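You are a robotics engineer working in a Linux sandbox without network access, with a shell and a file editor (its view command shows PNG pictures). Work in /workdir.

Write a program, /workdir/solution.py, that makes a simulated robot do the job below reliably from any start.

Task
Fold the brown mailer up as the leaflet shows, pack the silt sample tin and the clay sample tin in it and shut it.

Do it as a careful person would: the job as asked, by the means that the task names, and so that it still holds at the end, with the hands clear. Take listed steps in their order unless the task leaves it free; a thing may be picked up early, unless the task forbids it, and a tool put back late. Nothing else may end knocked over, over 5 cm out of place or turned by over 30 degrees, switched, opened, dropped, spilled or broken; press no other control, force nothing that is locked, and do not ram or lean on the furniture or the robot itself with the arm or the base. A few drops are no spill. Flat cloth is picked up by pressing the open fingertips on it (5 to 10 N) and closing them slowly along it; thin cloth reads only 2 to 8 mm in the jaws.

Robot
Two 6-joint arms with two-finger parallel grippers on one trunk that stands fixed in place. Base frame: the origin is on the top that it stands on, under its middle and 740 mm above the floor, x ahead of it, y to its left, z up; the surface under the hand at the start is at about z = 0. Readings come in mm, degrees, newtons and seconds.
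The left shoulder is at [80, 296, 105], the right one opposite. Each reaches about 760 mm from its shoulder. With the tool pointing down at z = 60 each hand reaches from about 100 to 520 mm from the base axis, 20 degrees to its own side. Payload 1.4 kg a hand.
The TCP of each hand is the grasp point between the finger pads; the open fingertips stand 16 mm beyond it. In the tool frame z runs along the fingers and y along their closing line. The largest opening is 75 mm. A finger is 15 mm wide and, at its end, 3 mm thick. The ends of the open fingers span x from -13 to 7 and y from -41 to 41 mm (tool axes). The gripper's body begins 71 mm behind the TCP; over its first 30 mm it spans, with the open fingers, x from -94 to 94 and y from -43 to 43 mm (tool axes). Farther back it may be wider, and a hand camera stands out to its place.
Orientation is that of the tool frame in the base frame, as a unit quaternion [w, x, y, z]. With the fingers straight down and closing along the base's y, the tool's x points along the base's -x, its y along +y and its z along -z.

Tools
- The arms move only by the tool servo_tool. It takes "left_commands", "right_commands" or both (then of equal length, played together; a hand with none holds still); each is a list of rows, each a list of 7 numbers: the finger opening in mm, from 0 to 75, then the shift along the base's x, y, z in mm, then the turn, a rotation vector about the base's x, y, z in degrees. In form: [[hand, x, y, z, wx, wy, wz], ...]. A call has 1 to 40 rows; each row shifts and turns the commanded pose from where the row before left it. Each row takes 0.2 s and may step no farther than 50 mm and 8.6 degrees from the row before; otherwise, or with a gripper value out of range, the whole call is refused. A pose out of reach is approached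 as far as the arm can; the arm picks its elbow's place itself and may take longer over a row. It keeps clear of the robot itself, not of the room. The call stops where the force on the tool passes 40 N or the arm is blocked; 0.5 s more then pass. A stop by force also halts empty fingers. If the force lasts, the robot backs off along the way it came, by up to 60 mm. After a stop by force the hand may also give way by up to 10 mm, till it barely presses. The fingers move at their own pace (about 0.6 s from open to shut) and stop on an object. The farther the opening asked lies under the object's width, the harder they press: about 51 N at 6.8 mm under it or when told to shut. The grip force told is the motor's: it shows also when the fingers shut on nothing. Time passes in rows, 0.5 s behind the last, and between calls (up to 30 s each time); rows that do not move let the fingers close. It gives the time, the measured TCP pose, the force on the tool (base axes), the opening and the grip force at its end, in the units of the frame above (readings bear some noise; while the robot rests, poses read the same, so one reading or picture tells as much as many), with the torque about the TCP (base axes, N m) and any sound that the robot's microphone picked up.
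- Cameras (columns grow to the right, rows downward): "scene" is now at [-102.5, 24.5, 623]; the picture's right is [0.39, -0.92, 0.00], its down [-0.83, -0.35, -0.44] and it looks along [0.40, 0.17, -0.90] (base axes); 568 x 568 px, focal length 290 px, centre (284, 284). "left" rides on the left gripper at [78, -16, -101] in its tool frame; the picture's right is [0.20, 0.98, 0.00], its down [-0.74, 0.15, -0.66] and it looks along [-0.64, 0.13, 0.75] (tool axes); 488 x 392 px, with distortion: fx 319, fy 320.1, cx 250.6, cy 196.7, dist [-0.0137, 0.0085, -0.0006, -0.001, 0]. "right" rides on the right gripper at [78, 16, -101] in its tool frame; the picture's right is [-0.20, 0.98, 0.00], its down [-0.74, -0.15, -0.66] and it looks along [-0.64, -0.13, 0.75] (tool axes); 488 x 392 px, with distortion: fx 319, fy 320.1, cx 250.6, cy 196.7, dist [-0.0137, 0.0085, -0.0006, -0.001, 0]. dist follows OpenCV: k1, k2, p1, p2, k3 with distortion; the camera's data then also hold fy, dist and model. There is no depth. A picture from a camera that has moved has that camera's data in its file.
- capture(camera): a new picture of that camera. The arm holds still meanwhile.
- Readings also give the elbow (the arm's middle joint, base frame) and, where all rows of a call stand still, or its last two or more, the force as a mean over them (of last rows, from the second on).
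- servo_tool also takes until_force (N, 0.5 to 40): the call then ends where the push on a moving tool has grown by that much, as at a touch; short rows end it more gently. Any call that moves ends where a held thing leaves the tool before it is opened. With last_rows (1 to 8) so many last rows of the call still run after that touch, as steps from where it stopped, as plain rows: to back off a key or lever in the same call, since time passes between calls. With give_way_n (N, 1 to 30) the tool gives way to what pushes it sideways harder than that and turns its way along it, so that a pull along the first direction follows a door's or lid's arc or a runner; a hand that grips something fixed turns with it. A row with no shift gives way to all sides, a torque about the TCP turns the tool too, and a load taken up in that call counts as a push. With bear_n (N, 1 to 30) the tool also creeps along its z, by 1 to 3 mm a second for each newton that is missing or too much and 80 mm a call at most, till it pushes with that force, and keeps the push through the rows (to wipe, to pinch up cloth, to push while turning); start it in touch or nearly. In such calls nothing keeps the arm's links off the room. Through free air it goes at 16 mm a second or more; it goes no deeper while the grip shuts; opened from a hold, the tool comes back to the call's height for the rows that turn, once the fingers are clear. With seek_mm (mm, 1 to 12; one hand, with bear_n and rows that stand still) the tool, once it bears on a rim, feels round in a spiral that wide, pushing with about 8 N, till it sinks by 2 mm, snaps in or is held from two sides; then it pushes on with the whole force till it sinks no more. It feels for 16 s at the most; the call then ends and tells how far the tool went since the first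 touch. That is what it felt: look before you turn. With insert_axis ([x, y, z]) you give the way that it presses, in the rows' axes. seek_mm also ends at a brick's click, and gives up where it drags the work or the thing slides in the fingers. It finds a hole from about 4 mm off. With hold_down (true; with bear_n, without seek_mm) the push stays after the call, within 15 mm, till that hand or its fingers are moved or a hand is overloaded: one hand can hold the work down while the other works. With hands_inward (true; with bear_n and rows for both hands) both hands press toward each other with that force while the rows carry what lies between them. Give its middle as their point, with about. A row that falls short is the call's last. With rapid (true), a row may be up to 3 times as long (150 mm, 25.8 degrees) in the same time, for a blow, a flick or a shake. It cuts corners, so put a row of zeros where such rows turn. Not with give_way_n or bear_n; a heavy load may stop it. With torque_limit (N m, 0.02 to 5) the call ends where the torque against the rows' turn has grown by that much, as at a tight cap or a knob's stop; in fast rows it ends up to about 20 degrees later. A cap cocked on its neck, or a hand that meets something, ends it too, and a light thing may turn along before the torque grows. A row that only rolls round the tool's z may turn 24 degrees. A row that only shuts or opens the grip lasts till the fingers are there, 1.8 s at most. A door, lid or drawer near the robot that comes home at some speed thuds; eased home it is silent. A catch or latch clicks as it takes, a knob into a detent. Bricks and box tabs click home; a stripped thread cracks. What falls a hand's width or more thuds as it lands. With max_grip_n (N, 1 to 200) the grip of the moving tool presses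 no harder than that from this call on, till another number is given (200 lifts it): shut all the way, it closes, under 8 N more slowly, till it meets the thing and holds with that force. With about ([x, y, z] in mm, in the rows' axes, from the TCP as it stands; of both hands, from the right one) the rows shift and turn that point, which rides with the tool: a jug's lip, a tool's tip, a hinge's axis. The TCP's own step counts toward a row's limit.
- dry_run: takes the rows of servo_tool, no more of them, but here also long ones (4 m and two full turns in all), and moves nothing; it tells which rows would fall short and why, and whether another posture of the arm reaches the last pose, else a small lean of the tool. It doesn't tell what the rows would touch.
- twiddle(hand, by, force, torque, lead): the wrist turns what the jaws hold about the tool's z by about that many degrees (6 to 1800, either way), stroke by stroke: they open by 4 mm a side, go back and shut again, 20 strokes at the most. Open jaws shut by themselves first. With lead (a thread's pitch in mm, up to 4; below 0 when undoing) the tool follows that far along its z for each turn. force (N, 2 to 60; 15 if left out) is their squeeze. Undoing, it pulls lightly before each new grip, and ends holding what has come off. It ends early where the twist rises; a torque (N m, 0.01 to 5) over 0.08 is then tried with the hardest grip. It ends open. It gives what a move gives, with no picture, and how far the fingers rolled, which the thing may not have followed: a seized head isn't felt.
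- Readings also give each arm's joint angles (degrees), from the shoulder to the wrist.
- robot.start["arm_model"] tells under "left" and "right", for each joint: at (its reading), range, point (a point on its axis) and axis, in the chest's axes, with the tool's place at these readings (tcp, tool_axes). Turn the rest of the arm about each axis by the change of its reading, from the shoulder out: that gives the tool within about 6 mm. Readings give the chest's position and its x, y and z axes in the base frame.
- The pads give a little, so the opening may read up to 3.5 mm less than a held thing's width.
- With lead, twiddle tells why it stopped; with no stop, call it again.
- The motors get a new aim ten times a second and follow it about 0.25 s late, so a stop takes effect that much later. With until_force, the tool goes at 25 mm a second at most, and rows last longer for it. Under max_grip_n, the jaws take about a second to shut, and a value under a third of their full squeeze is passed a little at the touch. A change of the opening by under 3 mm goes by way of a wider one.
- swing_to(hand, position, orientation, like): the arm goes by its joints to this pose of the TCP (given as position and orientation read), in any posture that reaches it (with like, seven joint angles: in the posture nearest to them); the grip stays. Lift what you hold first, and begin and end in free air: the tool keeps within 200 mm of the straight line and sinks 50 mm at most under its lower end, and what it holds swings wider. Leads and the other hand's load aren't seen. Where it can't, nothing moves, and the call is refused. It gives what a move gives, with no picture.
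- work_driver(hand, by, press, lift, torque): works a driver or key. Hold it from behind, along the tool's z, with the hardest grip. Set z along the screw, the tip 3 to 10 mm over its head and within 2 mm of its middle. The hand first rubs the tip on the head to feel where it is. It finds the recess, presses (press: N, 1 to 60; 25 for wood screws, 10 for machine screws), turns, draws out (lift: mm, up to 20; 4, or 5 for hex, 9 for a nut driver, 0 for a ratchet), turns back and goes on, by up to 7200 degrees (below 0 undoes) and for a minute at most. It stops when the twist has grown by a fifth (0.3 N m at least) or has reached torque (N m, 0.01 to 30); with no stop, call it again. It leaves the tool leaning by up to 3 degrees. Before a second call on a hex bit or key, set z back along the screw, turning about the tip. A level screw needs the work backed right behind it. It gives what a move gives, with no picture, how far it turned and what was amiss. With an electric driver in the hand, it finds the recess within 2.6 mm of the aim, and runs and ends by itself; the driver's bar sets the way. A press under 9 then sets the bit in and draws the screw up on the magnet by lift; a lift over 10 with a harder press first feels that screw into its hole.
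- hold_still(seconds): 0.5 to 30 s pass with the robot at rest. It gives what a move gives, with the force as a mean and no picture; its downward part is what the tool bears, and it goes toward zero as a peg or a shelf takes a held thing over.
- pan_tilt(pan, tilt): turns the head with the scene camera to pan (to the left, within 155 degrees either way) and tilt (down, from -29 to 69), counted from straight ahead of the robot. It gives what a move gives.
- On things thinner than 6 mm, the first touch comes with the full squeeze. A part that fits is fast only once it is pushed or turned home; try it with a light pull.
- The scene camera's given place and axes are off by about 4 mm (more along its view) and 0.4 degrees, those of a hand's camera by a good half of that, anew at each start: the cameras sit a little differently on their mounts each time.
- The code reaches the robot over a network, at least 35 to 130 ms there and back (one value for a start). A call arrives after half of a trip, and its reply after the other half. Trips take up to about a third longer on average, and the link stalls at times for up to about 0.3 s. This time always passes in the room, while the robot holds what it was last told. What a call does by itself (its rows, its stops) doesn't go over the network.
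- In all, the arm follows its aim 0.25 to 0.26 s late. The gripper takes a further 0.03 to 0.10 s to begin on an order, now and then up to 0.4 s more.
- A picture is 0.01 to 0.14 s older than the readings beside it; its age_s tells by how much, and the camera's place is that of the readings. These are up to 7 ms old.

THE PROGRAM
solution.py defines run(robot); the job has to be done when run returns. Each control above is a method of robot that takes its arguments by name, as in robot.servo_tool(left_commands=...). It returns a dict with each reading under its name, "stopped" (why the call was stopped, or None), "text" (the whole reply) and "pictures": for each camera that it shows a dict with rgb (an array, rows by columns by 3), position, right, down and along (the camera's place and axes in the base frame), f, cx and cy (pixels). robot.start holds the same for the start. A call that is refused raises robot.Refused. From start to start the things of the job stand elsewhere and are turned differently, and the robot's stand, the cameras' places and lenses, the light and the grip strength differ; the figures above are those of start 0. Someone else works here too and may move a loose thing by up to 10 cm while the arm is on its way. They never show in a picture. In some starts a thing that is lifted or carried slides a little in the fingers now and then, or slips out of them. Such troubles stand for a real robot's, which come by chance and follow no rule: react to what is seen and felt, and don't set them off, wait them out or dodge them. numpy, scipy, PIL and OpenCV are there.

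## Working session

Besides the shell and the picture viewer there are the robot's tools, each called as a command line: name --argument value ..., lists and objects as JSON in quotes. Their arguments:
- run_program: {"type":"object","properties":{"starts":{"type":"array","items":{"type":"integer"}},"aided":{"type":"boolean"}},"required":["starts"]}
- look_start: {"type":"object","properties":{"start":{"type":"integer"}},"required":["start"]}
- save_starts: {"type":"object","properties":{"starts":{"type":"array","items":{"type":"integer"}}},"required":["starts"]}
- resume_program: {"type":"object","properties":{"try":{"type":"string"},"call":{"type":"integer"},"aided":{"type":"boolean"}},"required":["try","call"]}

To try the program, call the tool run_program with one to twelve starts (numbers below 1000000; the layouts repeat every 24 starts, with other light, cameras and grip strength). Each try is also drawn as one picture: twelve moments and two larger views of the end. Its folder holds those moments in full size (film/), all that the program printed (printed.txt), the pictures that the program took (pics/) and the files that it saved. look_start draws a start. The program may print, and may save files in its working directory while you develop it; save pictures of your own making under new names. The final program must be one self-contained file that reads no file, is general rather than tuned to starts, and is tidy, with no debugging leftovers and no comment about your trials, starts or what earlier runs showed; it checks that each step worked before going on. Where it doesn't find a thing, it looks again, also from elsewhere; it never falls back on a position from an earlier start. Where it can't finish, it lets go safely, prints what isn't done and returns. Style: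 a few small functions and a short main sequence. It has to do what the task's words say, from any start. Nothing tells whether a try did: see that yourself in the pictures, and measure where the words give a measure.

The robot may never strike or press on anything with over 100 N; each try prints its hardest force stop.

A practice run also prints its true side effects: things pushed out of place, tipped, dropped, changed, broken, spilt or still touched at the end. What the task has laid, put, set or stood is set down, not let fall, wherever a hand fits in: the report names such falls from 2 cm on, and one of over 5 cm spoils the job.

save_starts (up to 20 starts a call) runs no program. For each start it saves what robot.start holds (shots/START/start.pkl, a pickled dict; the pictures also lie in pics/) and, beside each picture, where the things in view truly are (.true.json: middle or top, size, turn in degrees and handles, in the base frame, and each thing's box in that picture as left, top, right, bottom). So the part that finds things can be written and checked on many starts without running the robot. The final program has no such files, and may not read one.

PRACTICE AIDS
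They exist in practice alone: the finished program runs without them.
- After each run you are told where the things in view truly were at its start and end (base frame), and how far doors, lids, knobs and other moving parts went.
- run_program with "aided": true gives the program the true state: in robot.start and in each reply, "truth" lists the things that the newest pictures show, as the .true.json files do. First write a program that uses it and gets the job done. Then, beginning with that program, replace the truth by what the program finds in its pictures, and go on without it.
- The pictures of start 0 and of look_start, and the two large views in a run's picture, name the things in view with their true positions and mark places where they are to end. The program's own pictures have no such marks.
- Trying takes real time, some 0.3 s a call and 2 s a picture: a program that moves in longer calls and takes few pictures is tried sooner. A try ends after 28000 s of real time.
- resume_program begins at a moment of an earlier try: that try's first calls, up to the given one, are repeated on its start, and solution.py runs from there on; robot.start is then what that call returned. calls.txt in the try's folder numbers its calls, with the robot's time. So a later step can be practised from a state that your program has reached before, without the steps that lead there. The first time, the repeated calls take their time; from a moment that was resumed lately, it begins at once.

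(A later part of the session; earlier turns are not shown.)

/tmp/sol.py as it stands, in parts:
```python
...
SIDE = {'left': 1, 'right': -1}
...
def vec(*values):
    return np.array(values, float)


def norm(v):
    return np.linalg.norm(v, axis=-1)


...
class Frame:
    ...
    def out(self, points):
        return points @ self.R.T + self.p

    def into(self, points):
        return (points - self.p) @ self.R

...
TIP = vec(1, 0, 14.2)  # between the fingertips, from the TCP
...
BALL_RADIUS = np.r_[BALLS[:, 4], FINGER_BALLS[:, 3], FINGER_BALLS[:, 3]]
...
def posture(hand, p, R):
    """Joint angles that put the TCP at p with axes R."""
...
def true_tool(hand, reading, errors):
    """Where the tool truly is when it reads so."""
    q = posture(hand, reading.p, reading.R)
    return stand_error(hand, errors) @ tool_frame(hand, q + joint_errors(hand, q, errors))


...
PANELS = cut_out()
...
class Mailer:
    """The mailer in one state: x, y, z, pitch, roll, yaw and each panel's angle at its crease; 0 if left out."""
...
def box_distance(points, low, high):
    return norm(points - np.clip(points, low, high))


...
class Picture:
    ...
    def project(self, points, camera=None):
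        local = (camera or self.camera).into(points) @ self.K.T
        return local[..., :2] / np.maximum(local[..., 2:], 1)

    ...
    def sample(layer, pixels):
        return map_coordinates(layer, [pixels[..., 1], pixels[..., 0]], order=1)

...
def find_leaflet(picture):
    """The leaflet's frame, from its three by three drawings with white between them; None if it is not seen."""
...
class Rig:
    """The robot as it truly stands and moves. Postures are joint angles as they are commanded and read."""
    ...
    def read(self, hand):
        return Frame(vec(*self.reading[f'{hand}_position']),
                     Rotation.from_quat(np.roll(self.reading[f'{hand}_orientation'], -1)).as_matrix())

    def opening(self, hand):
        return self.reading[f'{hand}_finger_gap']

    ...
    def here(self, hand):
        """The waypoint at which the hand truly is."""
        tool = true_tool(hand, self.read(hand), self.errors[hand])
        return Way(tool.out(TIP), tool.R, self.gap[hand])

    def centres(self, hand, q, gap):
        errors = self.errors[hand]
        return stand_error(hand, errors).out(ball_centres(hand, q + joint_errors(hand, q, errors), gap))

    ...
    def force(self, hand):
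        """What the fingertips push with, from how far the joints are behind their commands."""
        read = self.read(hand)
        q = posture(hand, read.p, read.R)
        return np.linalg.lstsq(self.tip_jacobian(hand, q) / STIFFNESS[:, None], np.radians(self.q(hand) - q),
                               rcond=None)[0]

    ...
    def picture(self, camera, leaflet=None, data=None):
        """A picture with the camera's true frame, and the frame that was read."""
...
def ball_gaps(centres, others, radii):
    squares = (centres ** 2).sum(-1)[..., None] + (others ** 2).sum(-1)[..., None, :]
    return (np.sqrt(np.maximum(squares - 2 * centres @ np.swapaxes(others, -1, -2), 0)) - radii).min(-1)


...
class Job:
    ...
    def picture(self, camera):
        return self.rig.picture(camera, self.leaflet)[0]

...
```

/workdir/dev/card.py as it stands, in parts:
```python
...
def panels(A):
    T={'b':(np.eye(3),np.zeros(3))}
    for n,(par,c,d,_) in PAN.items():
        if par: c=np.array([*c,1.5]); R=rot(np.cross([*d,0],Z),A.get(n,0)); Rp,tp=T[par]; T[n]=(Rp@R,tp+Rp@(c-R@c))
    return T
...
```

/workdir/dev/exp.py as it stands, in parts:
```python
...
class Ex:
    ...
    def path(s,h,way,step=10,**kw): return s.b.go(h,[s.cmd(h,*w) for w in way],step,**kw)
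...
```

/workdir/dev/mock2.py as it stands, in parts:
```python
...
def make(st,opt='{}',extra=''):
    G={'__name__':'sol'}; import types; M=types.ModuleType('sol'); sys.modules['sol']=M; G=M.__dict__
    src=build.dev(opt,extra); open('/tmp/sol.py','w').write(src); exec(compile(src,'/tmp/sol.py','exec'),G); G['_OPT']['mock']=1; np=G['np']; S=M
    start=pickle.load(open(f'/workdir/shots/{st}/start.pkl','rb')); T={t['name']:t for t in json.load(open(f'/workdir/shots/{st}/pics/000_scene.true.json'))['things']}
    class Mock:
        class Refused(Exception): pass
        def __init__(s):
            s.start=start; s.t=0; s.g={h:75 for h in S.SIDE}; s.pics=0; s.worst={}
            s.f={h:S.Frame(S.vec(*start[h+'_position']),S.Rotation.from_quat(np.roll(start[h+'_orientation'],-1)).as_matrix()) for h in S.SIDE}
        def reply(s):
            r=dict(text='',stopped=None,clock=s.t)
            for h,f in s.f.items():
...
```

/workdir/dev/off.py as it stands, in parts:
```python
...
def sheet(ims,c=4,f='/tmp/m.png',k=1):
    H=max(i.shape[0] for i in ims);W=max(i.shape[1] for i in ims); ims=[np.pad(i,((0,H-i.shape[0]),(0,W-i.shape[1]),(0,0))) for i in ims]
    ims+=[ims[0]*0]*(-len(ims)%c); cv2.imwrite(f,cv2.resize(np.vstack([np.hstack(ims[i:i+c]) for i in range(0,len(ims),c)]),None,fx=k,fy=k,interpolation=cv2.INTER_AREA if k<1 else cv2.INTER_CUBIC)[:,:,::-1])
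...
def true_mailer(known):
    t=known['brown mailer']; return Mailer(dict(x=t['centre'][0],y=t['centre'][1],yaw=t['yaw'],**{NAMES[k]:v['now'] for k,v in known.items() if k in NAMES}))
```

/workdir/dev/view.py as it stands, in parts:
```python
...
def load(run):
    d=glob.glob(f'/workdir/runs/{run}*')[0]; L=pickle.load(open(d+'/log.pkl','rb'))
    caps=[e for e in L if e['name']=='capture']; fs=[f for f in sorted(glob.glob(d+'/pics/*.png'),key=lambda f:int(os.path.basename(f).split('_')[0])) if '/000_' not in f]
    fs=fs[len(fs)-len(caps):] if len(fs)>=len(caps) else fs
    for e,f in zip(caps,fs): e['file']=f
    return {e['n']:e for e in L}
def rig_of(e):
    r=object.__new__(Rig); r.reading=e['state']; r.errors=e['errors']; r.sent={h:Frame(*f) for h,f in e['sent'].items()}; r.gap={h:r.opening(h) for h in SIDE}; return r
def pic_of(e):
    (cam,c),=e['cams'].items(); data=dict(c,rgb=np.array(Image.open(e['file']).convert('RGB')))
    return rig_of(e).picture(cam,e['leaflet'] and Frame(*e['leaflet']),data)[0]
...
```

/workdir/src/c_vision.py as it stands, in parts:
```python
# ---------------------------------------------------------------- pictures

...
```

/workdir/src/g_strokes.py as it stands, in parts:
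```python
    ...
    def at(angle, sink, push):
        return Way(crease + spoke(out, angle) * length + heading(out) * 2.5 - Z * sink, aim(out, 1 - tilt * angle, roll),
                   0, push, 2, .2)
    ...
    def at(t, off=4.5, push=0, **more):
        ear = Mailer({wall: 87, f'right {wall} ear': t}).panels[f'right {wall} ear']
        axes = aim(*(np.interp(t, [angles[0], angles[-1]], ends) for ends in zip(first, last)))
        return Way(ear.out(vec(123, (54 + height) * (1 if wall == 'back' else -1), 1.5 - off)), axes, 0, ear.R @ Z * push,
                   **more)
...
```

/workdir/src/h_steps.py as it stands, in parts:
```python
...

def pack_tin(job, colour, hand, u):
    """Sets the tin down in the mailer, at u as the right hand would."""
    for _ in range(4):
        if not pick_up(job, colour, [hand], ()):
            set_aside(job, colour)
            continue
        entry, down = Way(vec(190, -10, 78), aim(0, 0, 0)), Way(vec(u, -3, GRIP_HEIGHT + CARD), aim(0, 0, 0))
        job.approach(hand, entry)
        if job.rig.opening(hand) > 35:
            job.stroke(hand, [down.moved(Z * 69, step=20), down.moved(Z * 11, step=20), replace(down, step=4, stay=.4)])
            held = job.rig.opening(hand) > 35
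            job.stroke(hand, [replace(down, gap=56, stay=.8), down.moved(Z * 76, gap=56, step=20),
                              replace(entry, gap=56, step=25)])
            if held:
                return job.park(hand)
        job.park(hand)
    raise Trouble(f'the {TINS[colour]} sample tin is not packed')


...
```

```bash
cd /workdir/dev; cat > at.py <<'EOF'
from view import *
def show(L,n,hands=SIDE,near=True):
    e=L[n]; r=rig_of(e); m=Mailer(e['mailer']); t=true_mailer(e['known'])
    looks=[k for k in L if k<=n and L[k]['name']=='capture' and 'scene' in L[k]['cams'] and 'brown mailer' in L[k]['known'] and k+1 in L][-3:]
    off=np.median([Mailer(L[k+1]['mailer']).pose-true_mailer(L[k]['known']).pose for k in looks],0); t=t.at(t.pose+off*[1,1,0]); f=t.frame; out=[]
    for h in hands:
        w=r.here(h); s=true_tool(h,r.sent[h],r.errors[h]); q=posture(h,r.read(h).p,r.read(h).R); c=r.centres(h,q,r.opening(h))
        d=sorted((round(float(x)),i,name) for name,(*_,o) in PANELS.items() for i,x in enumerate(box_distance(t.panels[name].into(c),o.min(0),o.max(0)+Z*3)-BALL_RADIUS))[:3]
        out.append(f"{h[0]} {f.into(w.tip)} cmd{f.into(s.out(TIP))} F{r.force(h)@f.R} read{vec(*e['state'][h+'_wrist_force'])@f.R}"+(f' {d}' if near else ''))
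    o=[posture(h,r.read(h).p,r.read(h).R) for h in SIDE]; g=(ball_gaps(r.centres('left',o[0],r.opening('left')),r.centres('right',o[1],r.opening('right')),BALL_RADIUS)-BALL_RADIUS).min()
    print(n,e['name'][:5],e['where'][:22],t.pose,f'arms {g:.0f}',*out,sep=' ' if len(hands)==1 else ' ')
if __name__=='__main__':
    L=load(sys.argv[1]); hands=[h for h in SIDE if h[0] in sys.argv[2]]
    for a in sys.argv[3:]:
        lo,*hi=map(int,a.split('-'))
        for n in range(lo,(hi or [lo])[0]+1):
            if L[n]['name'] in('servo_tool','hold_still'): show(L,n,hands,'n' in sys.argv[2])
EOF
python3 at.py 079_start14 rn 315-319 352; python3 at.py 079_start14 ln 384-386 393 419-422; python3 at.py 079_start14 l 212-215 222 226 283-286; echo; python3 at.py 079_start18 l 237-240; echo;  python3 at.py 079_start0 l 153-160 170-176
```

```text
315 servo stroke<play_stroke<fol [167.6  17.2 -90. ] arms 76 r [123.1  17.7  60.9] cmd[123.4  19.8  60.3] F[ -8.8   7.6 -14.8] read[-0.4  0.  -0.1] [(23, 31, 'right wing'), (25, 39, 'right wing'), (27, 32, 'right wing')]
317 servo travel<reach<approach< [167.6  17.2 -90. ] arms 114 r [128.6 -93.4  60.5] cmd[129.5 -91.   58.6] F[ -5.2   1.9 -10.8] read[ 0.4 -0.3 -0.6] [(9, 31, 'right front ear'), (9, 39, 'right front ear'), (16, 32, 'right front ear')]
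319 servo stroke<play_stroke<fol [178.4  22.2 -88. ] arms 91 r [125.9 -90.4  37. ] cmd[ 58.2 -50.2  38.2] F[-106.2  -22.3 -155.7] read[ 0.6 -0.   0.8] [(1, 31, 'right front ear'), (1, 32, 'right front ear'), (2, 39, 'right front ear')]
352 servo stroke<play_stroke<fol [170.1  15.3 -90. ] arms 104 r [124.9 -20.4  68.9] cmd[126.6 -20.6  67.2] F[-2.  -0.1 -2.5] read[-0.1 -0.5 -0.9] [(39, 31, 'right front ear'), (40, 39, 'right front ear'), (44, 32, 'right front ear')]
384 servo stroke<play_stroke<fol [180.6 -27.3 -99. ] arms 34 l [-94.3  25.1  31. ] cmd[-67.5  18.8  34.1] F[ 18.1  13.7 -20.4] read[-15.  -11.   19.7] [(-5, 34, 'left back ear'), (0, 32, 'left back ear'), (0, 42, 'left back ear')]
385 hold_ stroke<play_stroke<fol [180.6 -27.3 -99. ] arms 35 l [-94.1  25.3  30.6] cmd[-67.5  18.8  34.1] F[ 16.9  11.5 -18.1] read[-13.7  -8.8  16.8] [(-5, 34, 'left back ear'), (0, 32, 'left back ear'), (0, 42, 'left back ear')]
386 servo stroke<play_stroke<fol [174.6 -23.3 -94. ] arms 79 l [-134.3    5.3   60.2] cmd[-134.8    3.3   60.3] F[-3.8 -5.2  7.4] read[ 0.5 -0.8 -1.3] [(18, 31, 'left back ear'), (19, 39, 'left back ear'), (24, 32, 'left back ear')]
393 servo stroke<play_stroke<fol [174.2 -22.1 -94. ] arms 82 l [-120.1  -90.3   37.2] cmd[-53.4 -38.   38.1] F[ 197.3   81.7 -472.8] read[-3.2 -5.   7. ] [(-4, 31, 'left front ear'), (-3, 39, 'left front ear'), (-2, 32, 'left front ear')]
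420 servo travel<reach<approach< [170.8 -16.  -91. ] arms 109 l [-126.5  -91.5   58.1] cmd[-127.7  -92.    58.6] F[-2.6 -1.8  4.3] read[ 2.1 -1.1  1.3] [(5, 31, 'left front ear'), (6, 39, 'left front ear'), (13, 32, 'left front ear')]
422 servo stroke<play_stroke<fol [184.8 -19.6 -93. ] arms 83 l [-113.4  -96.8   38.1] cmd[-54.8 -54.   38.3] F[  96.5  -10.1 -139.2] read[-0.5  0.4 -0.2] [(-1, 32, 'left front ear'), (0, 40, 'left front ear'), (3, 31, 'left front ear')]
212 servo land<pin<pin_down<rais [237.4 -12.4 -91. ] arms 167 l [-39.4  26.4   3. ] cmd[-40.5  25.9  -1.1] F[ 1.2 -1.5 -6.2] read[-0.5  4.  11.3]
213 servo pin<pin_down<raise_fro [237.4 -12.4 -91. ] arms 169 l [-41.9  25.    0.8] cmd[-52.7  22.8  -9.8] F[ -0.8  -3.5 -18.8] read[ 0.   5.2 21. ]
214 servo pin<pin_down<raise_fro [237.4 -12.4 -91. ] arms 170 l [-42.4  24.2  -0.1] cmd[-52.8  20.6 -11.5] F[ -0.4  -4.  -20.6] read[ 0.8  7.  24.1]
215 servo pin<pin_down<raise_fro [237.4 -12.4 -91. ] arms 170 l [-42.5  24.1  -0.4] cmd[-53.4  19.7 -12.6] F[ -0.2  -4.5 -22.3] read[ 0.6  7.  27.7]
222 servo stroke<prise<raise_fro [237.3 -12.4 -91. ] arms 38 l [-42.6  23.9  -0.4] cmd[-53.3  19.9 -12.6] F[ -0.3  -4.5 -22.2] read[-0.5  6.7 26.1]
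226 servo stroke<raise_front<per [248.3 -14.3 -89. ] arms 45 l [-41.1  17.1   3.6] cmd[-54.7  10.7 -12.6] F[  0.1  -6.2 -30. ] read[0.3 2.1 7. ]
283 servo land<pin<pin_down<rais [163.5  10.6 -90. ] arms 362 l [-154.9    7.7    1.2] cmd[-153.     9.1   -1.2] F[  6.4  -1.4 -14.6] read[-8.   3.5 22.9]
284 servo pin<pin_down<raise_bac [163.5  10.6 -90. ] arms 365 l [-157.5    7.6    0.2] cmd[-172.1   18.    -9.6] F[ -0.9   2.4 -19.8] read[-2.7  2.2 21.7]
285 servo pin<pin_down<raise_bac [163.5  10.6 -90. ] arms 368 l [-158.1    7.4   -0.2] cmd[-174.9   16.6  -10.9] F[ -1.6   2.4 -19.6] read[-0.6  0.2 24.5]
286 servo pin<pin_down<raise_bac [163.5  10.6 -90. ] arms 369 l [-158.4    6.8   -0.8] cmd[-175.5   16.5  -12.3] F[ -0.4   2.1 -23.1] read[-1.7  0.1 25.8]

237 servo land<pin<pin_down<rais [161.8   9.8 -90. ] arms 369 l [-153.6   10.3    8.9] cmd[-155.    10.4   10. ] F[-3.1  1.9  9.1] read[-0.4 -1.   1.5]
238 servo land<pin<pin_down<rais [161.8   9.8 -90. ] arms 371 l [-153.5    8.1    1.7] cmd[-154.4   10.5   -1.2] F[ 3.2 -0.7 -8.5] read[-8.4  3.4 25.5]
239 servo pin<pin_down<raise_bac [161.8   8.8 -90. ] arms 373 l [-155.8   10.5    1.2] cmd[-171.2   28.    -9. ] F[ -3.2   3.9 -14.9] read[-4.7  0.3 26.6]
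240 servo pin<pin_down<raise_bac [160.8   7.8 -90. ] arms 372 l [-153.7    7.     4.3] cmd[-171.2   28.9  -12. ] F[  3.3   0.8 -35.3] read[-3.4  1.4 14.3]

153 servo travel<reach<approach< [101.3   8.4 -88. ] arms 190 l [-30.4 165.2  47.1] cmd[-29.2 164.7  48. ] F[-0.9 -1.   2.1] read[ 0.3 -0.2  1. ]
155 servo land<pin<pin_down<lift [101.3   8.3 -88. ] arms 198 l [-30.3 165.5   9.3] cmd[-29.3 164.9  10. ] F[-1.2 -1.3  2.7] read[-0.  -0.3  1.7]
156 servo land<pin<pin_down<lift [105.3   4.3 -88. ] arms 197 l [-28.  164.8   2.6] cmd[-30.9 161.6  -1. ] F[ 0.5  0.4 -2.5] read[-3.6 -1.8  7.2]
157 servo land<pin<pin_down<lift [109.3   0.3 -88. ] arms 195 l [-28.3 164.7   2.1] cmd[-33.8 158.5  -3.6] F[-1.2 -2.1 -0.8] read[-3.  -2.9 10.7]
158 servo land<pin<pin_down<lift [111.3  -2.7 -88. ] arms 194 l [-28.6 164.9   2.1] cmd[-35.6 157.3  -6.3] F[ 0.9  0.1 -5.1] read[-5.9 -3.6 11.3]
159 servo land<pin<pin_down<lift [115.3  -6.7 -88. ] arms 192 l [-28.6 163.6   1.4] cmd[-38.6 154.2  -8.9] F[-0.1 -1.4 -4.4] read[-6.1 -3.5 13.6]
160 servo land<pin<pin_down<lift [113.3  -5.7 -87. ] arms 191 l [-40.8 155.3  45.7] cmd[-41.  154.1  48. ] F[-4.9 -5.6  8.4] read[ 0.3  1.  -1.9]
170 servo land<pin<pin_down<lift [113.5  -5.3 -87. ] arms 182 l [-27.9 166.2   9.5] cmd[-27.1 165.2  10. ] F[-1.4 -1.4  3.3] read[-0.7 -0.7  0.9]
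171 servo land<pin<pin_down<lift [117.5  -8.3 -88. ] arms 181 l [-27.6 164.9   2.3] cmd[-30.7 161.1  -1. ] F[-1.2 -1.   0.9] read[-1.7 -1.   7.2]
172 servo land<pin<pin_down<lift [120.5 -11.3 -88. ] arms 180 l [-27.9 164.2   1.9] cmd[-32.6 158.9  -3.6] F[ 0.1  0.1 -2.2] read[-3.9 -2.4  9.1]
173 servo land<pin<pin_down<lift [122.5 -14.3 -88. ] arms 179 l [-28.5 165.2   1.4] cmd[-34.5 157.8  -6.3] F[ 0.4 -0.3 -3.4] read[-4.8 -4.8 12.9]
174 servo land<pin<pin_down<lift [125.5 -17.3 -88. ] arms 179 l [-28.2 164.5   1.3] cmd[-36.4 155.6  -8.9] F[ 1.1  0.6 -6.3] read[-4.1 -3.8 13.2]
175 servo pin<pin_down<lift_lid< [120.5 -14.3 -88. ] arms 183 l [-28.7 159.7   0.3] cmd[-64.4 131.1 -23.5] F[-10.1 -12.8   1.8] read[2.8 3.3 9.7]
176 servo pin<pin_down<lift_lid< [122.5 -16.3 -87. ] arms 178 l [-29.4 159.3  -6. ] cmd[-54.6 132.7 -31.5] F[  4.5   0.6 -20.7] read[-10.3  -7.2  31. ]
```

```bash
cd /workdir/dev; cat > /tmp/t.py <<'EOF'
import sys; sys.path.insert(0,'/workdir/dev')
from view import *
for st in (18,0,14,2,6,1,3,4):
    L=load(f'079_start{st}'); A=[];B=[];P=[];D=[]
    for n,e in L.items():
        if e['name']!='servo_tool' or e['stopped']: continue
        r=rig_of(e); p=L[n-1]
        for h in SIDE:
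            moved=norm(e['sent'][h][0]-p['sent'][h][0])>.5
            if moved and (e['where'].startswith('travel') or e['where'].startswith('land') and not p['where'].startswith('land')):
                z=r.read(h).R[:,2]; A.append(vec(*e['state'][h+'_wrist_force'])@z); B.append(r.force(h)@z); D.append(norm(r.read(h).p-r.sent[h].p))
            if moved and e['where'].startswith('pin') and not L[n+1]['where'].startswith('pin'): P.append((round(e['state'][h+'_wrist_force'][2]),round(-r.force(h)[2])))
    print(st,'read',np.percentile(A,[0,5,50,95,100]),'mine',np.percentile(B,[0,5,50,95,100]),'lag',np.percentile(D,[50,95]),P)
    s=''
    for n,e in L.items():
        if e['name']=='servo_tool' and e['where'].startswith('land'):
            r=rig_of(e); p=L[n-1]; h=max(SIDE,key=lambda h:norm(e['sent'][h][0]-p['sent'][h][0])); z=r.read(h).R[:,2]
            s+=(' | ' if not p['where'].startswith('land') else ' ')+f"{-vec(*e['state'][h+'_wrist_force'])@z:.0f}/{r.force(h)@z:.0f}@{r.here(h).tip[2]:.0f}"
    print('    ',s[:420])
EOF
python3 /tmp/t.py
```

```text
18 read [-2.  -1.3 -0.1  1.5  2. ] mine [-16.   -6.5   0.9   7.9  10.5] lag [2. 4.] [(30, 19), (21, 16), (25, 21), (21, 26)]
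      | 1/2@7 25/22@1 | 1/5@11 9/9@4 | 1/5@9 17/15@2 | 2/-1@9 24/20@4 | 1/2@10 13/10@3 | 1/7@10 6/11@1 | 1/-10@9 27/9@2 | 0/-2@9 24/21@2
0 read [-3.5 -1.5  0.1  1.8  2.3] mine [-11.7  -6.9  -1.2   3.    5.9] lag [1.6 3.2] [(31, 21), (24, 14)]
      | 1/1@7 11/10@-1 | 1/-1@6 21/17@-1 | -0/-2@6 25/16@-1 | 2/-3@9 8/2@3 11/-1@2 13/5@2 15/3@1 -2/-11@46 | 1/-4@9 7/-2@2 10/2@2 14/3@1 14/6@1 | 1/0@7 12/9@-1 | 1/-3@9 19/12@3
14 read [-2.  -1.5 -0.1  1.5  1.9] mine [-27.6  -8.8  -0.2   6.9  13.1] lag [1.8 4.3] [(27, 21), (24, 15), (28, 22), (28, 22), (26, 23)]
      | 0/4@7 24/17@-1 | 1/-0@7 23/20@1 | 1/5@10 8/8@4 | 1/3@9 19/16@2 | 1/-3@9 24/15@3 | 0/-0@10 12/6@3 | 1/-1@7 16/8@-1 | 2/2@12 5/6@3 | 1/6@10 9/9@-0 | 2/2@10 24/16@1
2 read [-2.6 -1.6  0.   1.8  2.8] mine [-8.3 -4.8  0.6  7.5 16.9] lag [2.2 6.2] [(18, 19), (17, 17), (27, 22), (22, 21)]
      | 1/4@8 32/24@3 | 2/-2@7 34/23@1 | 2/1@7 31/23@-1 | 1/7@10 7/14@4 | 2/-2@7 23/16@3 | 2/2@10 19/19@3 | 1/1@11 10/7@3 | 1/4@9 14/12@1 | 2/1@10 20/20@2
6 read [-2.3 -1.5 -0.2  1.6  2.1] mine [-12.9  -6.3   0.5   7.1  17.5] lag [2.1 3.8] [(28, 20), (22, 18), (23, 22), (22, 25)]
      | 1/8@8 17/19@-1 | 1/5@8 16/15@-2 | 1/5@8 26/23@3 | 1/6@11 6/8@2 | 1/0@7 17/15@1 | 2/5@11 16/14@3 | 1/4@11 10/9@3 | 1/6@9 10/11@0 | 1/2@11 17/17@2
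1 read [-2.4 -1.8 -0.1  1.5  2.9] mine [-9.8 -2.8  1.3 10.  18.8] lag [1.9 5.7] [(26, 23), (20, 15), (26, 23), (19, 23)]
      | 1/7@9 18/18@2 | 1/1@7 14/12@-2 | 1/9@9 16/17@1 | 1/4@8 13/12@1 | 1/3@8 20/16@-0 | 0/13@9 1/18@-1 | 2/-2@7 5/7@-2 | 1/4@8 28/27@2 | 2/3@7 25/20@-1 | 1/8@9 16/16@1 | 1/-1@9 10/7@3 | 1/1@8 14/13@1 | 1/-1@10 22/18@3 | -0/1@11 8/7@3 | 0/4@9 11/8@-1 | 2/8@11 21/20@2
3 read [-1.9 -1.6 -0.   1.5  1.8] mine [-4.3 -3.3  0.9  7.3 11.9] lag [1.6 2.7] []
     
4 read [-2.1 -1.3 -0.1  1.4  2.3] mine [-10.6  -9.3  -1.2   7.   10.2] lag [1.9 2.9] []
     
```

```bash
cd /workdir/runs; for s in 18 2 6 1; do echo "$s ways: $(grep -c '  way' 079_start$s/trace.txt)"; done; awk '$1>=405 && $1<=434' 079_start1/trace.txt | cut -c1-200; cd ../dev; python3 at.py 079_start1 r 422-430; grep "way" ../runs/079_start6/trace.txt | sed -n 18,38p | sed 's/front=.*rwi=[-0-9]*//' | cut -c1-200
```

```text
18 ways: 0
2 ways: 0
6 ways: 120
1 ways: 0
405  stroke carry<lock_side<persist r [ 28.7 -59.8  28.4] F[ 0.2  0.5 -5.3] g2.3 front=90 back=92 lfea=95 lbea=93 rfea=95 rbea=89 rwi=-7 @224,-2,-62
406   look 0.98 err [-4.9  0.9  0.2] back 94  carry<lock_side<persist
409  stroke lock_side<persist r [ 32.5 -57.5  28.6] F[-1.2 -0.6 -2.5] g2.3 front=90 back=92 lfea=95 lbea=93 rfea=94 rbea=89 rwi=-7 rwa=32 @223,-6,-61
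413   look 0.98 err [-4.   0.5  0.3] back 94  approach<lock_side<persist
416   look 0.92 err [-4.2  0.   0.3] back 94  approach<take_hold<lock_side<persist
417  stroke take_hold<lock_side<persist l [-40.7 -56.6  27.8] F[-0.2 -0.2  0.7] g2.3 front=90 back=91 lfea=95 lbea=93 rfea=94 rbea=89 rwi=-7 rwa=32 @221,-7,-60
418  stroke lock_side<persist l [-42.9 -56.4  25.6] F[-2.3  0.3 -9.6] g2.3 front=90 back=91 lfea=95 lbea=93 rfea=94 rbea=89 rwi=-7 rwa=32 @221,-7,-60
421   look 0.94 err [-4.4  0.   0.2] back 94  approach<play_stroke<lock_side<persist
423    ! stroke<play_stroke<lock_side<persist ['stopped in row 21 (right hand): the held thing left the tool; the commanded pose is now the measured one']
424    ! stroke<play_stroke<lock_side<persist ['stopped in row 6 (right hand): the held thing left the tool; the commanded pose is now the measured one']
425    ! stroke<play_stroke<lock_side<persist ['stopped in row 12 (right hand): the held thing left the tool; the commanded pose is now the measured one']
426  stroke play_stroke<lock_side<persist r [ 83.4 -25.4  74.4] F[ 0.1 -1.7  2.2] g30.4 front=91 back=90 lfea=95 lbea=93 rfea=89 rbea=89 rwi=-7 rwa=52 rri=55 rli=63 @222,-10,-60
433 TROUBLE Trouble('the right side wall is not heard to lock') ['lock_side:1718'] front=91 back=90 lfea=95 lbea=93 rfea=89 rbea=89 rwi=-7 rwa=52 rri=55 rli=63 @222,-10,-60
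422 servo stroke<play_stroke<loc [216.8  -7.  -60. ] arms 20 r [86.6 -9.1 55.6] cmd[ 85.3 -11.1  51.1] F[ -1.3   6.3 -13.4] read[0.5 1.1 3.5]
423 servo stroke<play_stroke<loc [216.8  -7.  -60. ] arms 12 r [76.9 -0.8 11.8] cmd[83.9  0.1 16.9] F[  5.3 -16.2  22.5] read[-0.5  0.3 -0.4]
424 servo stroke<play_stroke<loc [216.8  -7.  -60. ] arms 11 r [79.  -0.6 11.9] cmd[83.9 -8.6 34.3] F[ 16.8 -68.8 107.4] read[-1.1  0.3  0. ]
425 servo stroke<play_stroke<loc [216.8 -12.  -61. ] arms 12 r [83.5 -1.9 16.4] cmd[ 80.1 -22.   75. ] F[  31.1 -150.3  244.6] read[-0.1  0.2  0.5]
426 servo stroke<play_stroke<loc [217.8 -10.  -60. ] arms 14 r [ 80.3 -24.7  74.4] cmd[ 80.9 -25.3  75. ] F[ 0.1 -1.7  2.2] read[ 0.3  0.2 -1.4]
428 servo travel<park<release<lo [217.8 -10.  -60. ] arms 189 r [248.1 -41.3 208.7] cmd[248.2 -42.1 208.8] F[-0.6 -0.4  0.6] read[-0.5 -1.3 -2.4]
430 servo let_go<release<lock_si [217.8 -10.  -60. ] arms 198 r [249.  -41.5 209. ] cmd[248.2 -42.1 208.8] F[-0.6 -0.3  0. ] read[-0.3  0.6  0.3]
371     way [170.  -6.  36.] r [168.8  -3.4  37.2] F[0.1 0.1 0.1] g0.0  rwa=37 @224,4,-62
372     way [152.  -6.  55.] r [150.8   1.7  58.8] F[ 0.6 -2.8  1.8] g0.0  rwa=49 rri=3 rli=2 @224,4,-62 tilt2
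373     way [130.  -6.  68.] r [127.8   5.9  77.9] F[ 0.2 -3.5 -0.2] g0.0  rwa=61 rri=6 rli=5 @224,3,-62 tilt2
374     way [116.5  -6.   73.3] r [113.   -1.3  77.5] F[ 0.1 -1.6  0.9] g13.9  rwa=77 rri=5 rli=4 @224,3,-63 tilt2
375     way [105.5  -6.   78.4] r [101.   -4.   81.6] F[-1.2  0.5 -1.2] g27.8  rwa=91 rri=4 rli=4 @224,3,-63 tilt2
376     way [94.8 -6.  79.3] r [97.5 -2.8 82.4] F[-4.8  2.3 -4.6] g41.5  rwa=91 rri=19 rli=11 @224,3,-63
377     way [84. -6. 72.] r [80.5 -1.7 77. ] F[-1.9  3.7 -7.7] g41.7  rwa=91 rri=51 rli=11 @224,3,-63
378     way [84. -6. 52.] r [78.3 -1.7 56.2] F[ 1.   1.6 -6.5] g41.9  rwa=91 rri=89 rli=10 @224,3,-63
379     way [82. -6. 36.] r [74.5 -2.8 40.1] F[ 1.2  3.3 -8.4] g41.9  rwa=90 rri=98 rli=26 @224,3,-63
380     way [78. -0. 22.] r [71.7  1.6 25.4] F[ 0.9  5.3 -8.3] g39.8  rwa=90 rri=98 rli=40 @224,3,-63
381     way [76.  0. 11.] r [71.5  4.  15.4] F[-0.   4.  -6.5] g38.0  rwa=90 rri=98 rli=48 @224,3,-63
382     way [78. -0. 11.] r [76.   3.9 14.6] F[-0.5  2.9 -4.8] g26.9  rwa=90 rri=98 rli=61 @224,3,-63
384     way [80. -0. 14.] r [80.4  2.1 15.2] F[-0.1 -1.2  0.8] g21.2  rwa=90 rri=79 rli=87 @224,2,-63
385     way [82.  0. 17.] r [82.8  1.1 16.7] F[-0.2 -3.3  4.7] g15.0  rwa=90 rri=70 rli=105 @223,2,-63
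386     way [84. -0. 22.] r [85.3 -0.8 19.8] F[-0.4 -4.3  7.3] g8.8  rwa=90 rri=73 rli=107 @223,1,-63
387     way [84. -0. 10.] r [85.8 -1.  10.9] F[-0.7  2.8 -4.9] g9.3  rwa=90 rri=82 rli=99 @223,1,-63
388     way [84. -0. 14.] r [85.9 -0.3 11.5] F[ 0.4 -5.9  9.8] g8.5  rwa=90 rri=82 rli=99 @224,1,-63
389     way [84. -0. 14.] r [86.5 -0.3 11. ] F[ 0.1 -7.  11.8] g30.5  rwa=90 rri=82 rli=97 @224,1,-63
390     way [ 84. -26.  75.] r [ 83.6 -26.8  73.7] F[ 0.5 -0.8  1.9] g30.5  rwa=90 rri=82 rli=97 @224,1,-63
404     way [-28.8 -54.   35.4] l [-31.1 -53.   34.8] F[ 1.5 -0.8 -4.6] g2.3  rwa=90 rri=82 rli=97 @223,2,-117 tilt6
405     way [-33.5 -54.   42.3] l [-36.2 -53.2  41.8] F[ 1.2 -0.7 -5.5] g2.3  rwa=90 rri=82 rli=97 @224,3,-117 tilt13
```

```bash
cd /workdir/runs; for s in 18 2 6 1; do echo "-- $s"; grep "lock_side" 079_start$s/trace.txt | grep '!' | sed 's/; the commanded.*//; s/stroke<play_stroke<lock_side<persist//' | cut -c1-150; done; cd ../dev; cat > /tmp/t.py <<'EOF'
import sys; sys.path.insert(0,'/workdir/dev')
from view import *
for st in (1,18,2):
    L=load(f'079_start{st}')
    for n,e in L.items():
        if e['where'].startswith('stroke<play_stroke<lock_side'):
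            r=rig_of(e); p=L[n-1]; h=max(SIDE,key=lambda h:norm(e['sent'][h][0]-p['sent'][h][0])+norm(r.read(h).p-rig_of(p).read(h).p)); k=e['known']; f=Mailer(e['mailer']).frame
            print(st,n,h[0],round(e['state']['clock']-p['state']['clock'],1),f.into(r.here(h).tip),'gap',r.opening(h),e['state'][h+'_grip_force'],[k[f'{h} {x}']['now'] for x in('outer wall','wall top','inner wall')],true_mailer(k).pose,(e['stopped'] or '')[8:18])
EOF
python3 /tmp/t.py; cat /tmp/lastdefs.py | head -20; python3 /tmp/lastdefs.py side_ways side
```

```text
-- 18
372    !  ['stopped in row 27 (right hand): the held thing left the tool
373    !  ['heard: click, click']
403    !  ['stopped in row 17 (left hand): the held thing left the tool
404    !  ['stopped in row 9 (left hand): the held thing left the tool
405    !  ['heard: click, click', 'stopped in row 17 (left hand): the held thing left the tool
-- 2
410    !  ['heard: click, click']
439    !  ['stopped in row 30 (left hand): the held thing left the tool
440    !  ['heard: click, click']
-- 6
383    !  ['stopped in row 3 (right hand): the held thing left the tool
387    !  ['heard: click, click']
445    !  ['stopped in row 4 (left hand): the held thing left the tool
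447    !  ['stopped in row 3 (left hand): the held thing left the tool
449    !  ['stopped in row 3 (left hand): the held thing left the tool
452    !  ['heard: click, click', 'stopped in row 9 (left hand): the held thing left the tool
-- 1
423    !  ['stopped in row 21 (right hand): the held thing left the tool
424    !  ['stopped in row 6 (right hand): the held thing left the tool
425    !  ['stopped in row 12 (right hand): the held thing left the tool
1 422 r 8.8 [86.6 -9.1 55.6] gap 41.8 0.0 [90.5, 96.6, 9.1] [221.  -7. -60.] 
1 423 r 4.7 [76.9 -0.9 11.8] gap 27.0 2.7 [89.0, 97.9, 62.1] [221.  -7. -60.] in row 21 
1 424 r 1.6 [79.1 -0.7 11.9] gap 23.9 0.3 [88.7, 82.3, 83.0] [221.  -7. -60.] in row 6 (
1 425 r 2.8 [87.8 -5.9 16.4] gap 9.5 3.7 [90.0, 69.0, 111.0] [221. -12. -61.] in row 12 
1 426 r 6.3 [ 83.4 -25.4  74.4] gap 30.4 0.0 [51.6, 55.3, 63.0] [222. -10. -60.] 
1 455 r 8.8 [ 88.6 -10.   53.4] gap 42.2 0.6 [39.2, 66.0, 57.8] [229.  -2. -60.] 
1 456 r 8.5 [84.7 -0.8 17. ] gap 8.4 0.0 [34.4, 84.0, 97.4] [229.  -2. -60.] 
1 457 r 5.6 [ 83.4 -24.7  73.4] gap 30.4 0.1 [26.8, 71.8, 101.3] [229.  -3. -61.] 
18 371 r 8.9 [83.3 -5.7 51.1] gap 41.9 0.1 [90.6, 98.6, 15.8] [209.   3. -62.] 
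18 372 r 5.8 [83.8 -1.2 16.2] gap 15.0 2.2 [89.3, 72.8, 100.4] [209.   3. -62.] in row 27 
18 373 r 7.6 [ 82.8 -26.   74.4] gap 29.5 0.1 [89.5, 80.6, 98.5] [208.   2. -62.] 
18 402 l 8.9 [-79.9  -1.5  48.1] gap 42.0 0.5 [90.5, 99.0, 14.7] [ 212.   -1. -118.] 
18 403 l 3.8 [-75.1   3.7  13.4] gap 27.2 2.8 [90.2, 98.4, 59.8] [ 212.   -1. -118.] in row 17 
18 404 l 2.2 [-81.6   1.8  15.8] gap 17.9 0.0 [89.4, 71.6, 102.4] [ 211.    0. -118.] in row 9 (
18 405 l 3.9 [-86.2  -1.5  12.5] gap 9.8 1.2 [89.9, 81.2, 98.7] [ 211.    3. -117.] in row 17 
18 406 l 4.6 [-81.2 -25.2  75.5] gap 29.5 0.0 [89.5, 81.5, 97.7] [ 211.    2. -117.] 
2 409 r 8.9 [78.8 -6.8 47.8] gap 42.0 0.7 [90.6, 98.9, 16.6] [211.   0. -62.] 
2 410 r 8.6 [85.6 -4.8 12.5] gap 9.2 6.4 [90.2, 79.9, 100.5] [210.  -1. -63.] 
2 411 r 4.5 [ 82.6 -32.   74.3] gap 29.5 0.1 [89.6, 80.0, 99.2] [210.  -1. -63.] 
2 438 l 8.9 [-81.2  -7.   50.9] gap 41.8 0.0 [90.5, 98.7, 11.0] [ 211.    0. -118.] 
2 439 l 6.5 [-84.4  -3.7  16.8] gap 12.1 0.0 [89.8, 69.6, 109.1] [ 211.    1. -117.] in row 30 
2 440 l 7.1 [-83.2 -26.4  74.2] gap 29.7 0.0 [89.6, 80.2, 98.9] [ 213.    4. -116.] 
import ast,sys
src=open('/workdir/dev/design.py').read(); t=ast.parse(src)
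d={}
for n in t.body:
    if isinstance(n,ast.FunctionDef): d[n.name]=ast.get_source_segment(src,n)
if len(sys.argv)==1: print({k:len(v) for k,v in d.items()})
for k in sys.argv[1:]: print(d[k])Traceback (most recent call last):
  File "/tmp/lastdefs.py", line 7, in <module>
    for k in sys.argv[1:]: print(d[k])
                                 ~^^^
KeyError: 'side_ways'
```

```bash
cd /workdir/runs; for s in 2 3 4; do echo "-- $s"; awk '$1>=55 && $1<=145' 079_start$s/trace.txt | grep -v "calibrate\|look\|land" | cut -c1-150 | head -22; done; cd ../dev; python3 - <<'EOF'
from view import *
ims=[]
for st,k in ((3,5),(4,3)):
    L=load(f'079_start{st}'); E=[e for n,e in L.items() if e['name']=='capture' and n>60 and ('tin' in e['where'] or 'pick' in e['where'])][:k]
    for e in E:
        im=np.array(Image.open(e['file']).convert('RGB')); pic=pic_of(e); c=pic.project(vec(*e['known']['silt sample tin']['centre'])).astype(int); cv2.circle(im,tuple(int(v) for v in c),4,(255,0,0),1); ims.append(im[-392:,:488] if len(im)>400 else im)
sheet(ims,4,k=.75)
EOF
```

```text
-- 2
61 == done 1 clock 67 cpu 10  @149,-141,-102
61 == 2 moving the tins aside
62   tin blue None [100.0, 114.0, 12.0] note_tins<search_tin<clear_tab
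65   tin blue None [100.0, 114.0, 12.0] note_tins<search_tin<clear_tab
70   tin blue None [100.0, 114.0, 12.0] note_tins<search_tin<clear_tab
75   tin blue None [100.0, 114.0, 12.0] note_tins<search_tin<clear_tab
80   tin blue None [100.0, 114.0, 12.0] note_tins<search_tin<clear_tab
85   tin blue None [100.0, 114.0, 12.0] note_tins<search_tin<clear_tab
90   tin blue None [100.0, 114.0, 12.0] note_tins<search_tin<clear_tab
95   tin blue None [100.0, 114.0, 12.0] note_tins<search_tin<clear_tab
100   tin blue None [100.0, 114.0, 12.0] note_tins<search_tin<clear_tab
100 TROUBLE Trouble('the silt sample tin is not seen') ['clear_table:1208', 'search_tin:1123']  @149,-141,-102
103   tin blue None [100.0, 114.0, 12.0] note_tins<search_tin<clear_tab
106   tin blue (array([ 95.6, 111.7,   0. ]), np.False_) [100.0, 114.0, 12.0] note_tins<search_tin<clear_tab
109   tin blue (array([ 97.8, 109.8,   0. ]), np.True_) [100.0, 114.0, 12.0] pick_up<set_aside<clear_table<
112  pick_up blue ('left', 45.5)
117 == done 2 clock 135 cpu 2  @149,-141,-102
117 == 3 laying the blank ready
125  push True 143 [133. 169.] len 143 turn 27  @128,-78,-77
133  push True 53 [215.  24.] len 90 turn 2  @124,6,-77
141  push True 92 [178.   62.3] len 65 turn -13  @102,15,-89
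143 == done 3 clock 189 cpu 14  @102,15,-89
-- 3
61 == done 1 clock 63 cpu 11  @132,124,99
61 == 2 moving the tins aside
62   tin blue None [77.0, -143.0, 12.0] note_tins<search_tin<clear_tab
65   tin blue None [77.0, -143.0, 12.0] note_tins<search_tin<clear_tab
70   tin blue None [77.0, -143.0, 12.0] note_tins<search_tin<clear_tab
75   tin blue None [77.0, -143.0, 12.0] note_tins<search_tin<clear_tab
80   tin blue None [77.0, -143.0, 12.0] note_tins<search_tin<clear_tab
85   tin blue None [77.0, -143.0, 12.0] note_tins<search_tin<clear_tab
90   tin blue None [77.0, -143.0, 12.0] note_tins<search_tin<clear_tab
95   tin blue None [77.0, -143.0, 12.0] note_tins<search_tin<clear_tab
100   tin blue None [77.0, -143.0, 12.0] note_tins<search_tin<clear_tab
100 TROUBLE Trouble('the silt sample tin is not seen') ['clear_table:1208', 'search_tin:1123']  @132,124,99
103   tin blue None [77.0, -143.0, 12.0] note_tins<search_tin<clear_tab
106   tin blue None [77.0, -143.0, 12.0] note_tins<search_tin<clear_tab
111   tin blue None [77.0, -143.0, 12.0] note_tins<search_tin<clear_tab
116   tin blue None [77.0, -143.0, 12.0] note_tins<search_tin<clear_tab
121   tin blue None [77.0, -143.0, 12.0] note_tins<search_tin<clear_tab
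126   tin blue None [77.0, -143.0, 12.0] note_tins<search_tin<clear_tab
131   tin blue None [77.0, -143.0, 12.0] note_tins<search_tin<clear_tab
136   tin blue None [77.0, -143.0, 12.0] note_tins<search_tin<clear_tab
141   tin blue None [77.0, -143.0, 12.0] note_tins<search_tin<clear_tab
141 TROUBLE Trouble('the silt sample tin is not seen') ['clear_table:1208', 'search_tin:1123']  @132,124,99
-- 4
62 == done 1 clock 67 cpu 10  @158,119,103
62 == 2 moving the tins aside
63   tin blue None [8.0, -101.0, 12.0] note_tins<search_tin<clear_tab
66   tin blue None [8.0, -101.0, 12.0] note_tins<search_tin<clear_tab
71   tin blue (array([   4. , -105.7,    0. ]), np.True_) [8.0, -101.0, 12.0] note_tins<search_tin<clear_tab
74   tin blue None [8.0, -101.0, 12.0] pick_up<set_aside<clear_table<
75   tin blue None [8.0, -101.0, 12.0] note_tins<search_tin<pick_up<s
78   tin blue None [8.0, -101.0, 12.0] note_tins<search_tin<pick_up<s
83   tin blue None [8.0, -101.0, 12.0] note_tins<search_tin<pick_up<s
88   tin blue (array([   5.8, -105.3,    0. ]), np.False_) [8.0, -101.0, 12.0] note_tins<search_tin<pick_up<s
91   tin blue None [8.0, -101.0, 12.0] pick_up<set_aside<clear_table<
92   tin blue None [8.0, -101.0, 12.0] note_tins<search_tin<pick_up<s
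95   tin blue (array([   8.2, -102.2,    0. ]), np.True_) [8.0, -101.0, 12.0] note_tins<search_tin<pick_up<s
98   tin blue None [8.0, -101.0, 12.0] pick_up<set_aside<clear_table<
99   tin blue None [8.0, -101.0, 12.0] note_tins<search_tin<pick_up<s
102   tin blue None [8.0, -101.0, 12.0] note_tins<search_tin<pick_up<s
107   tin blue None [8.0, -101.0, 12.0] note_tins<search_tin<pick_up<s
112   tin blue (array([   5.8, -105.4,    0. ]), np.False_) [8.0, -101.0, 12.0] note_tins<search_tin<pick_up<s
115   tin blue None [8.0, -101.0, 12.0] pick_up<set_aside<clear_table<
116   tin blue None [8.0, -101.0, 12.0] note_tins<search_tin<pick_up<s
119   tin blue None [8.0, -101.0, 12.0] note_tins<search_tin<pick_up<s
124   tin blue None [8.0, -101.0, 12.0] note_tins<search_tin<pick_up<s
```

View /tmp/m.png

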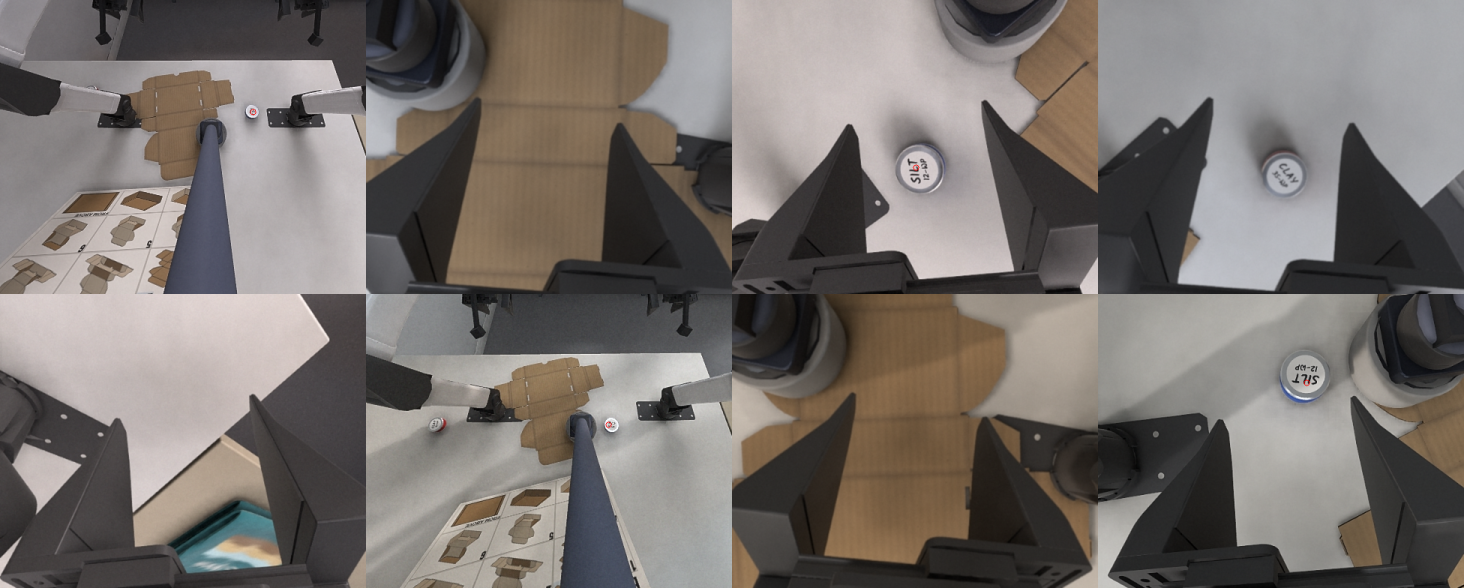

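```bash
cd /workdir/dev; cat > tinset.py <<'EOF'
from view import *
def dataset():
    D=[]
    for st in range(24):
        s=pickle.load(open(f'/workdir/shots/{st}/start.pkl','rb')); rb=type('R',(),dict(start=s)); r=Rig(rb)
        T={}
        for c in('scene','left','right'): T.update({t['name']:t for t in json.load(open(f'/workdir/shots/{st}/pics/000_{c}.true.json'))['things']})
        tins=[vec(*t['centre'][:2],0) for k,t in T.items() if 'tin' in k.split()]; leaf=find_leaflet(r.picture('scene',data=s['pictures']['scene'])[0])
        for c in('scene','left','right'): D.append((f's{st}{c[0]}',r.picture(c,leaf,s['pictures'][c])[0],tins,leaf))
    for st in (18,0,14,2,6,1,3,4):
        L=load(f'079_start{st}')
        for n,e in L.items():
            if e['name']=='capture' and ('tin' in e['where'] or 'pick' in e['where'] or 'survey' in e['where'] or n%17==0) and 'pack_tin' not in e['where'][:22]:
                D.append((f'{st}/{n}{list(e["cams"])[0][0]}',pic_of(e),[vec(*t['centre'][:2],0) for k,t in e['known'].items() if 'tin' in k.split()],e['leaflet'] and Frame(*e['leaflet'])))
    return D
def top(pic,t,r=45,k=1):
    g=np.arange(-r,r,k); G=t+np.dstack([*np.meshgrid(g,g),np.full((len(g),)*2,23)]); px=pic.project(G)
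    return np.dstack([pic.sample(pic.rgb[...,c],px) for c in range(3)]),pic.sample(pic.clear,px)
if __name__=='__main__':
    D=dataset(); pickle.dump(D,open('/tmp/tinset.pkl','wb')); ims=[]
    for name,pic,tins,_ in D:
        for t in tins:
            im,cl=top(pic,t)
            if cl[25:65,25:65].mean()>.6: im=np.clip(im*190,0,255).astype(np.uint8).copy(); cv2.putText(im,name,(1,10),0,.35,(255,0,0)); ims.append(im)
    print(len(D),len(ims)); sheet(ims[::max(1,len(ims)//84)][:84],14)
EOF
python3 tinset.py
```

```text
bash: 10871 Killed                     python3 tinset.py
```

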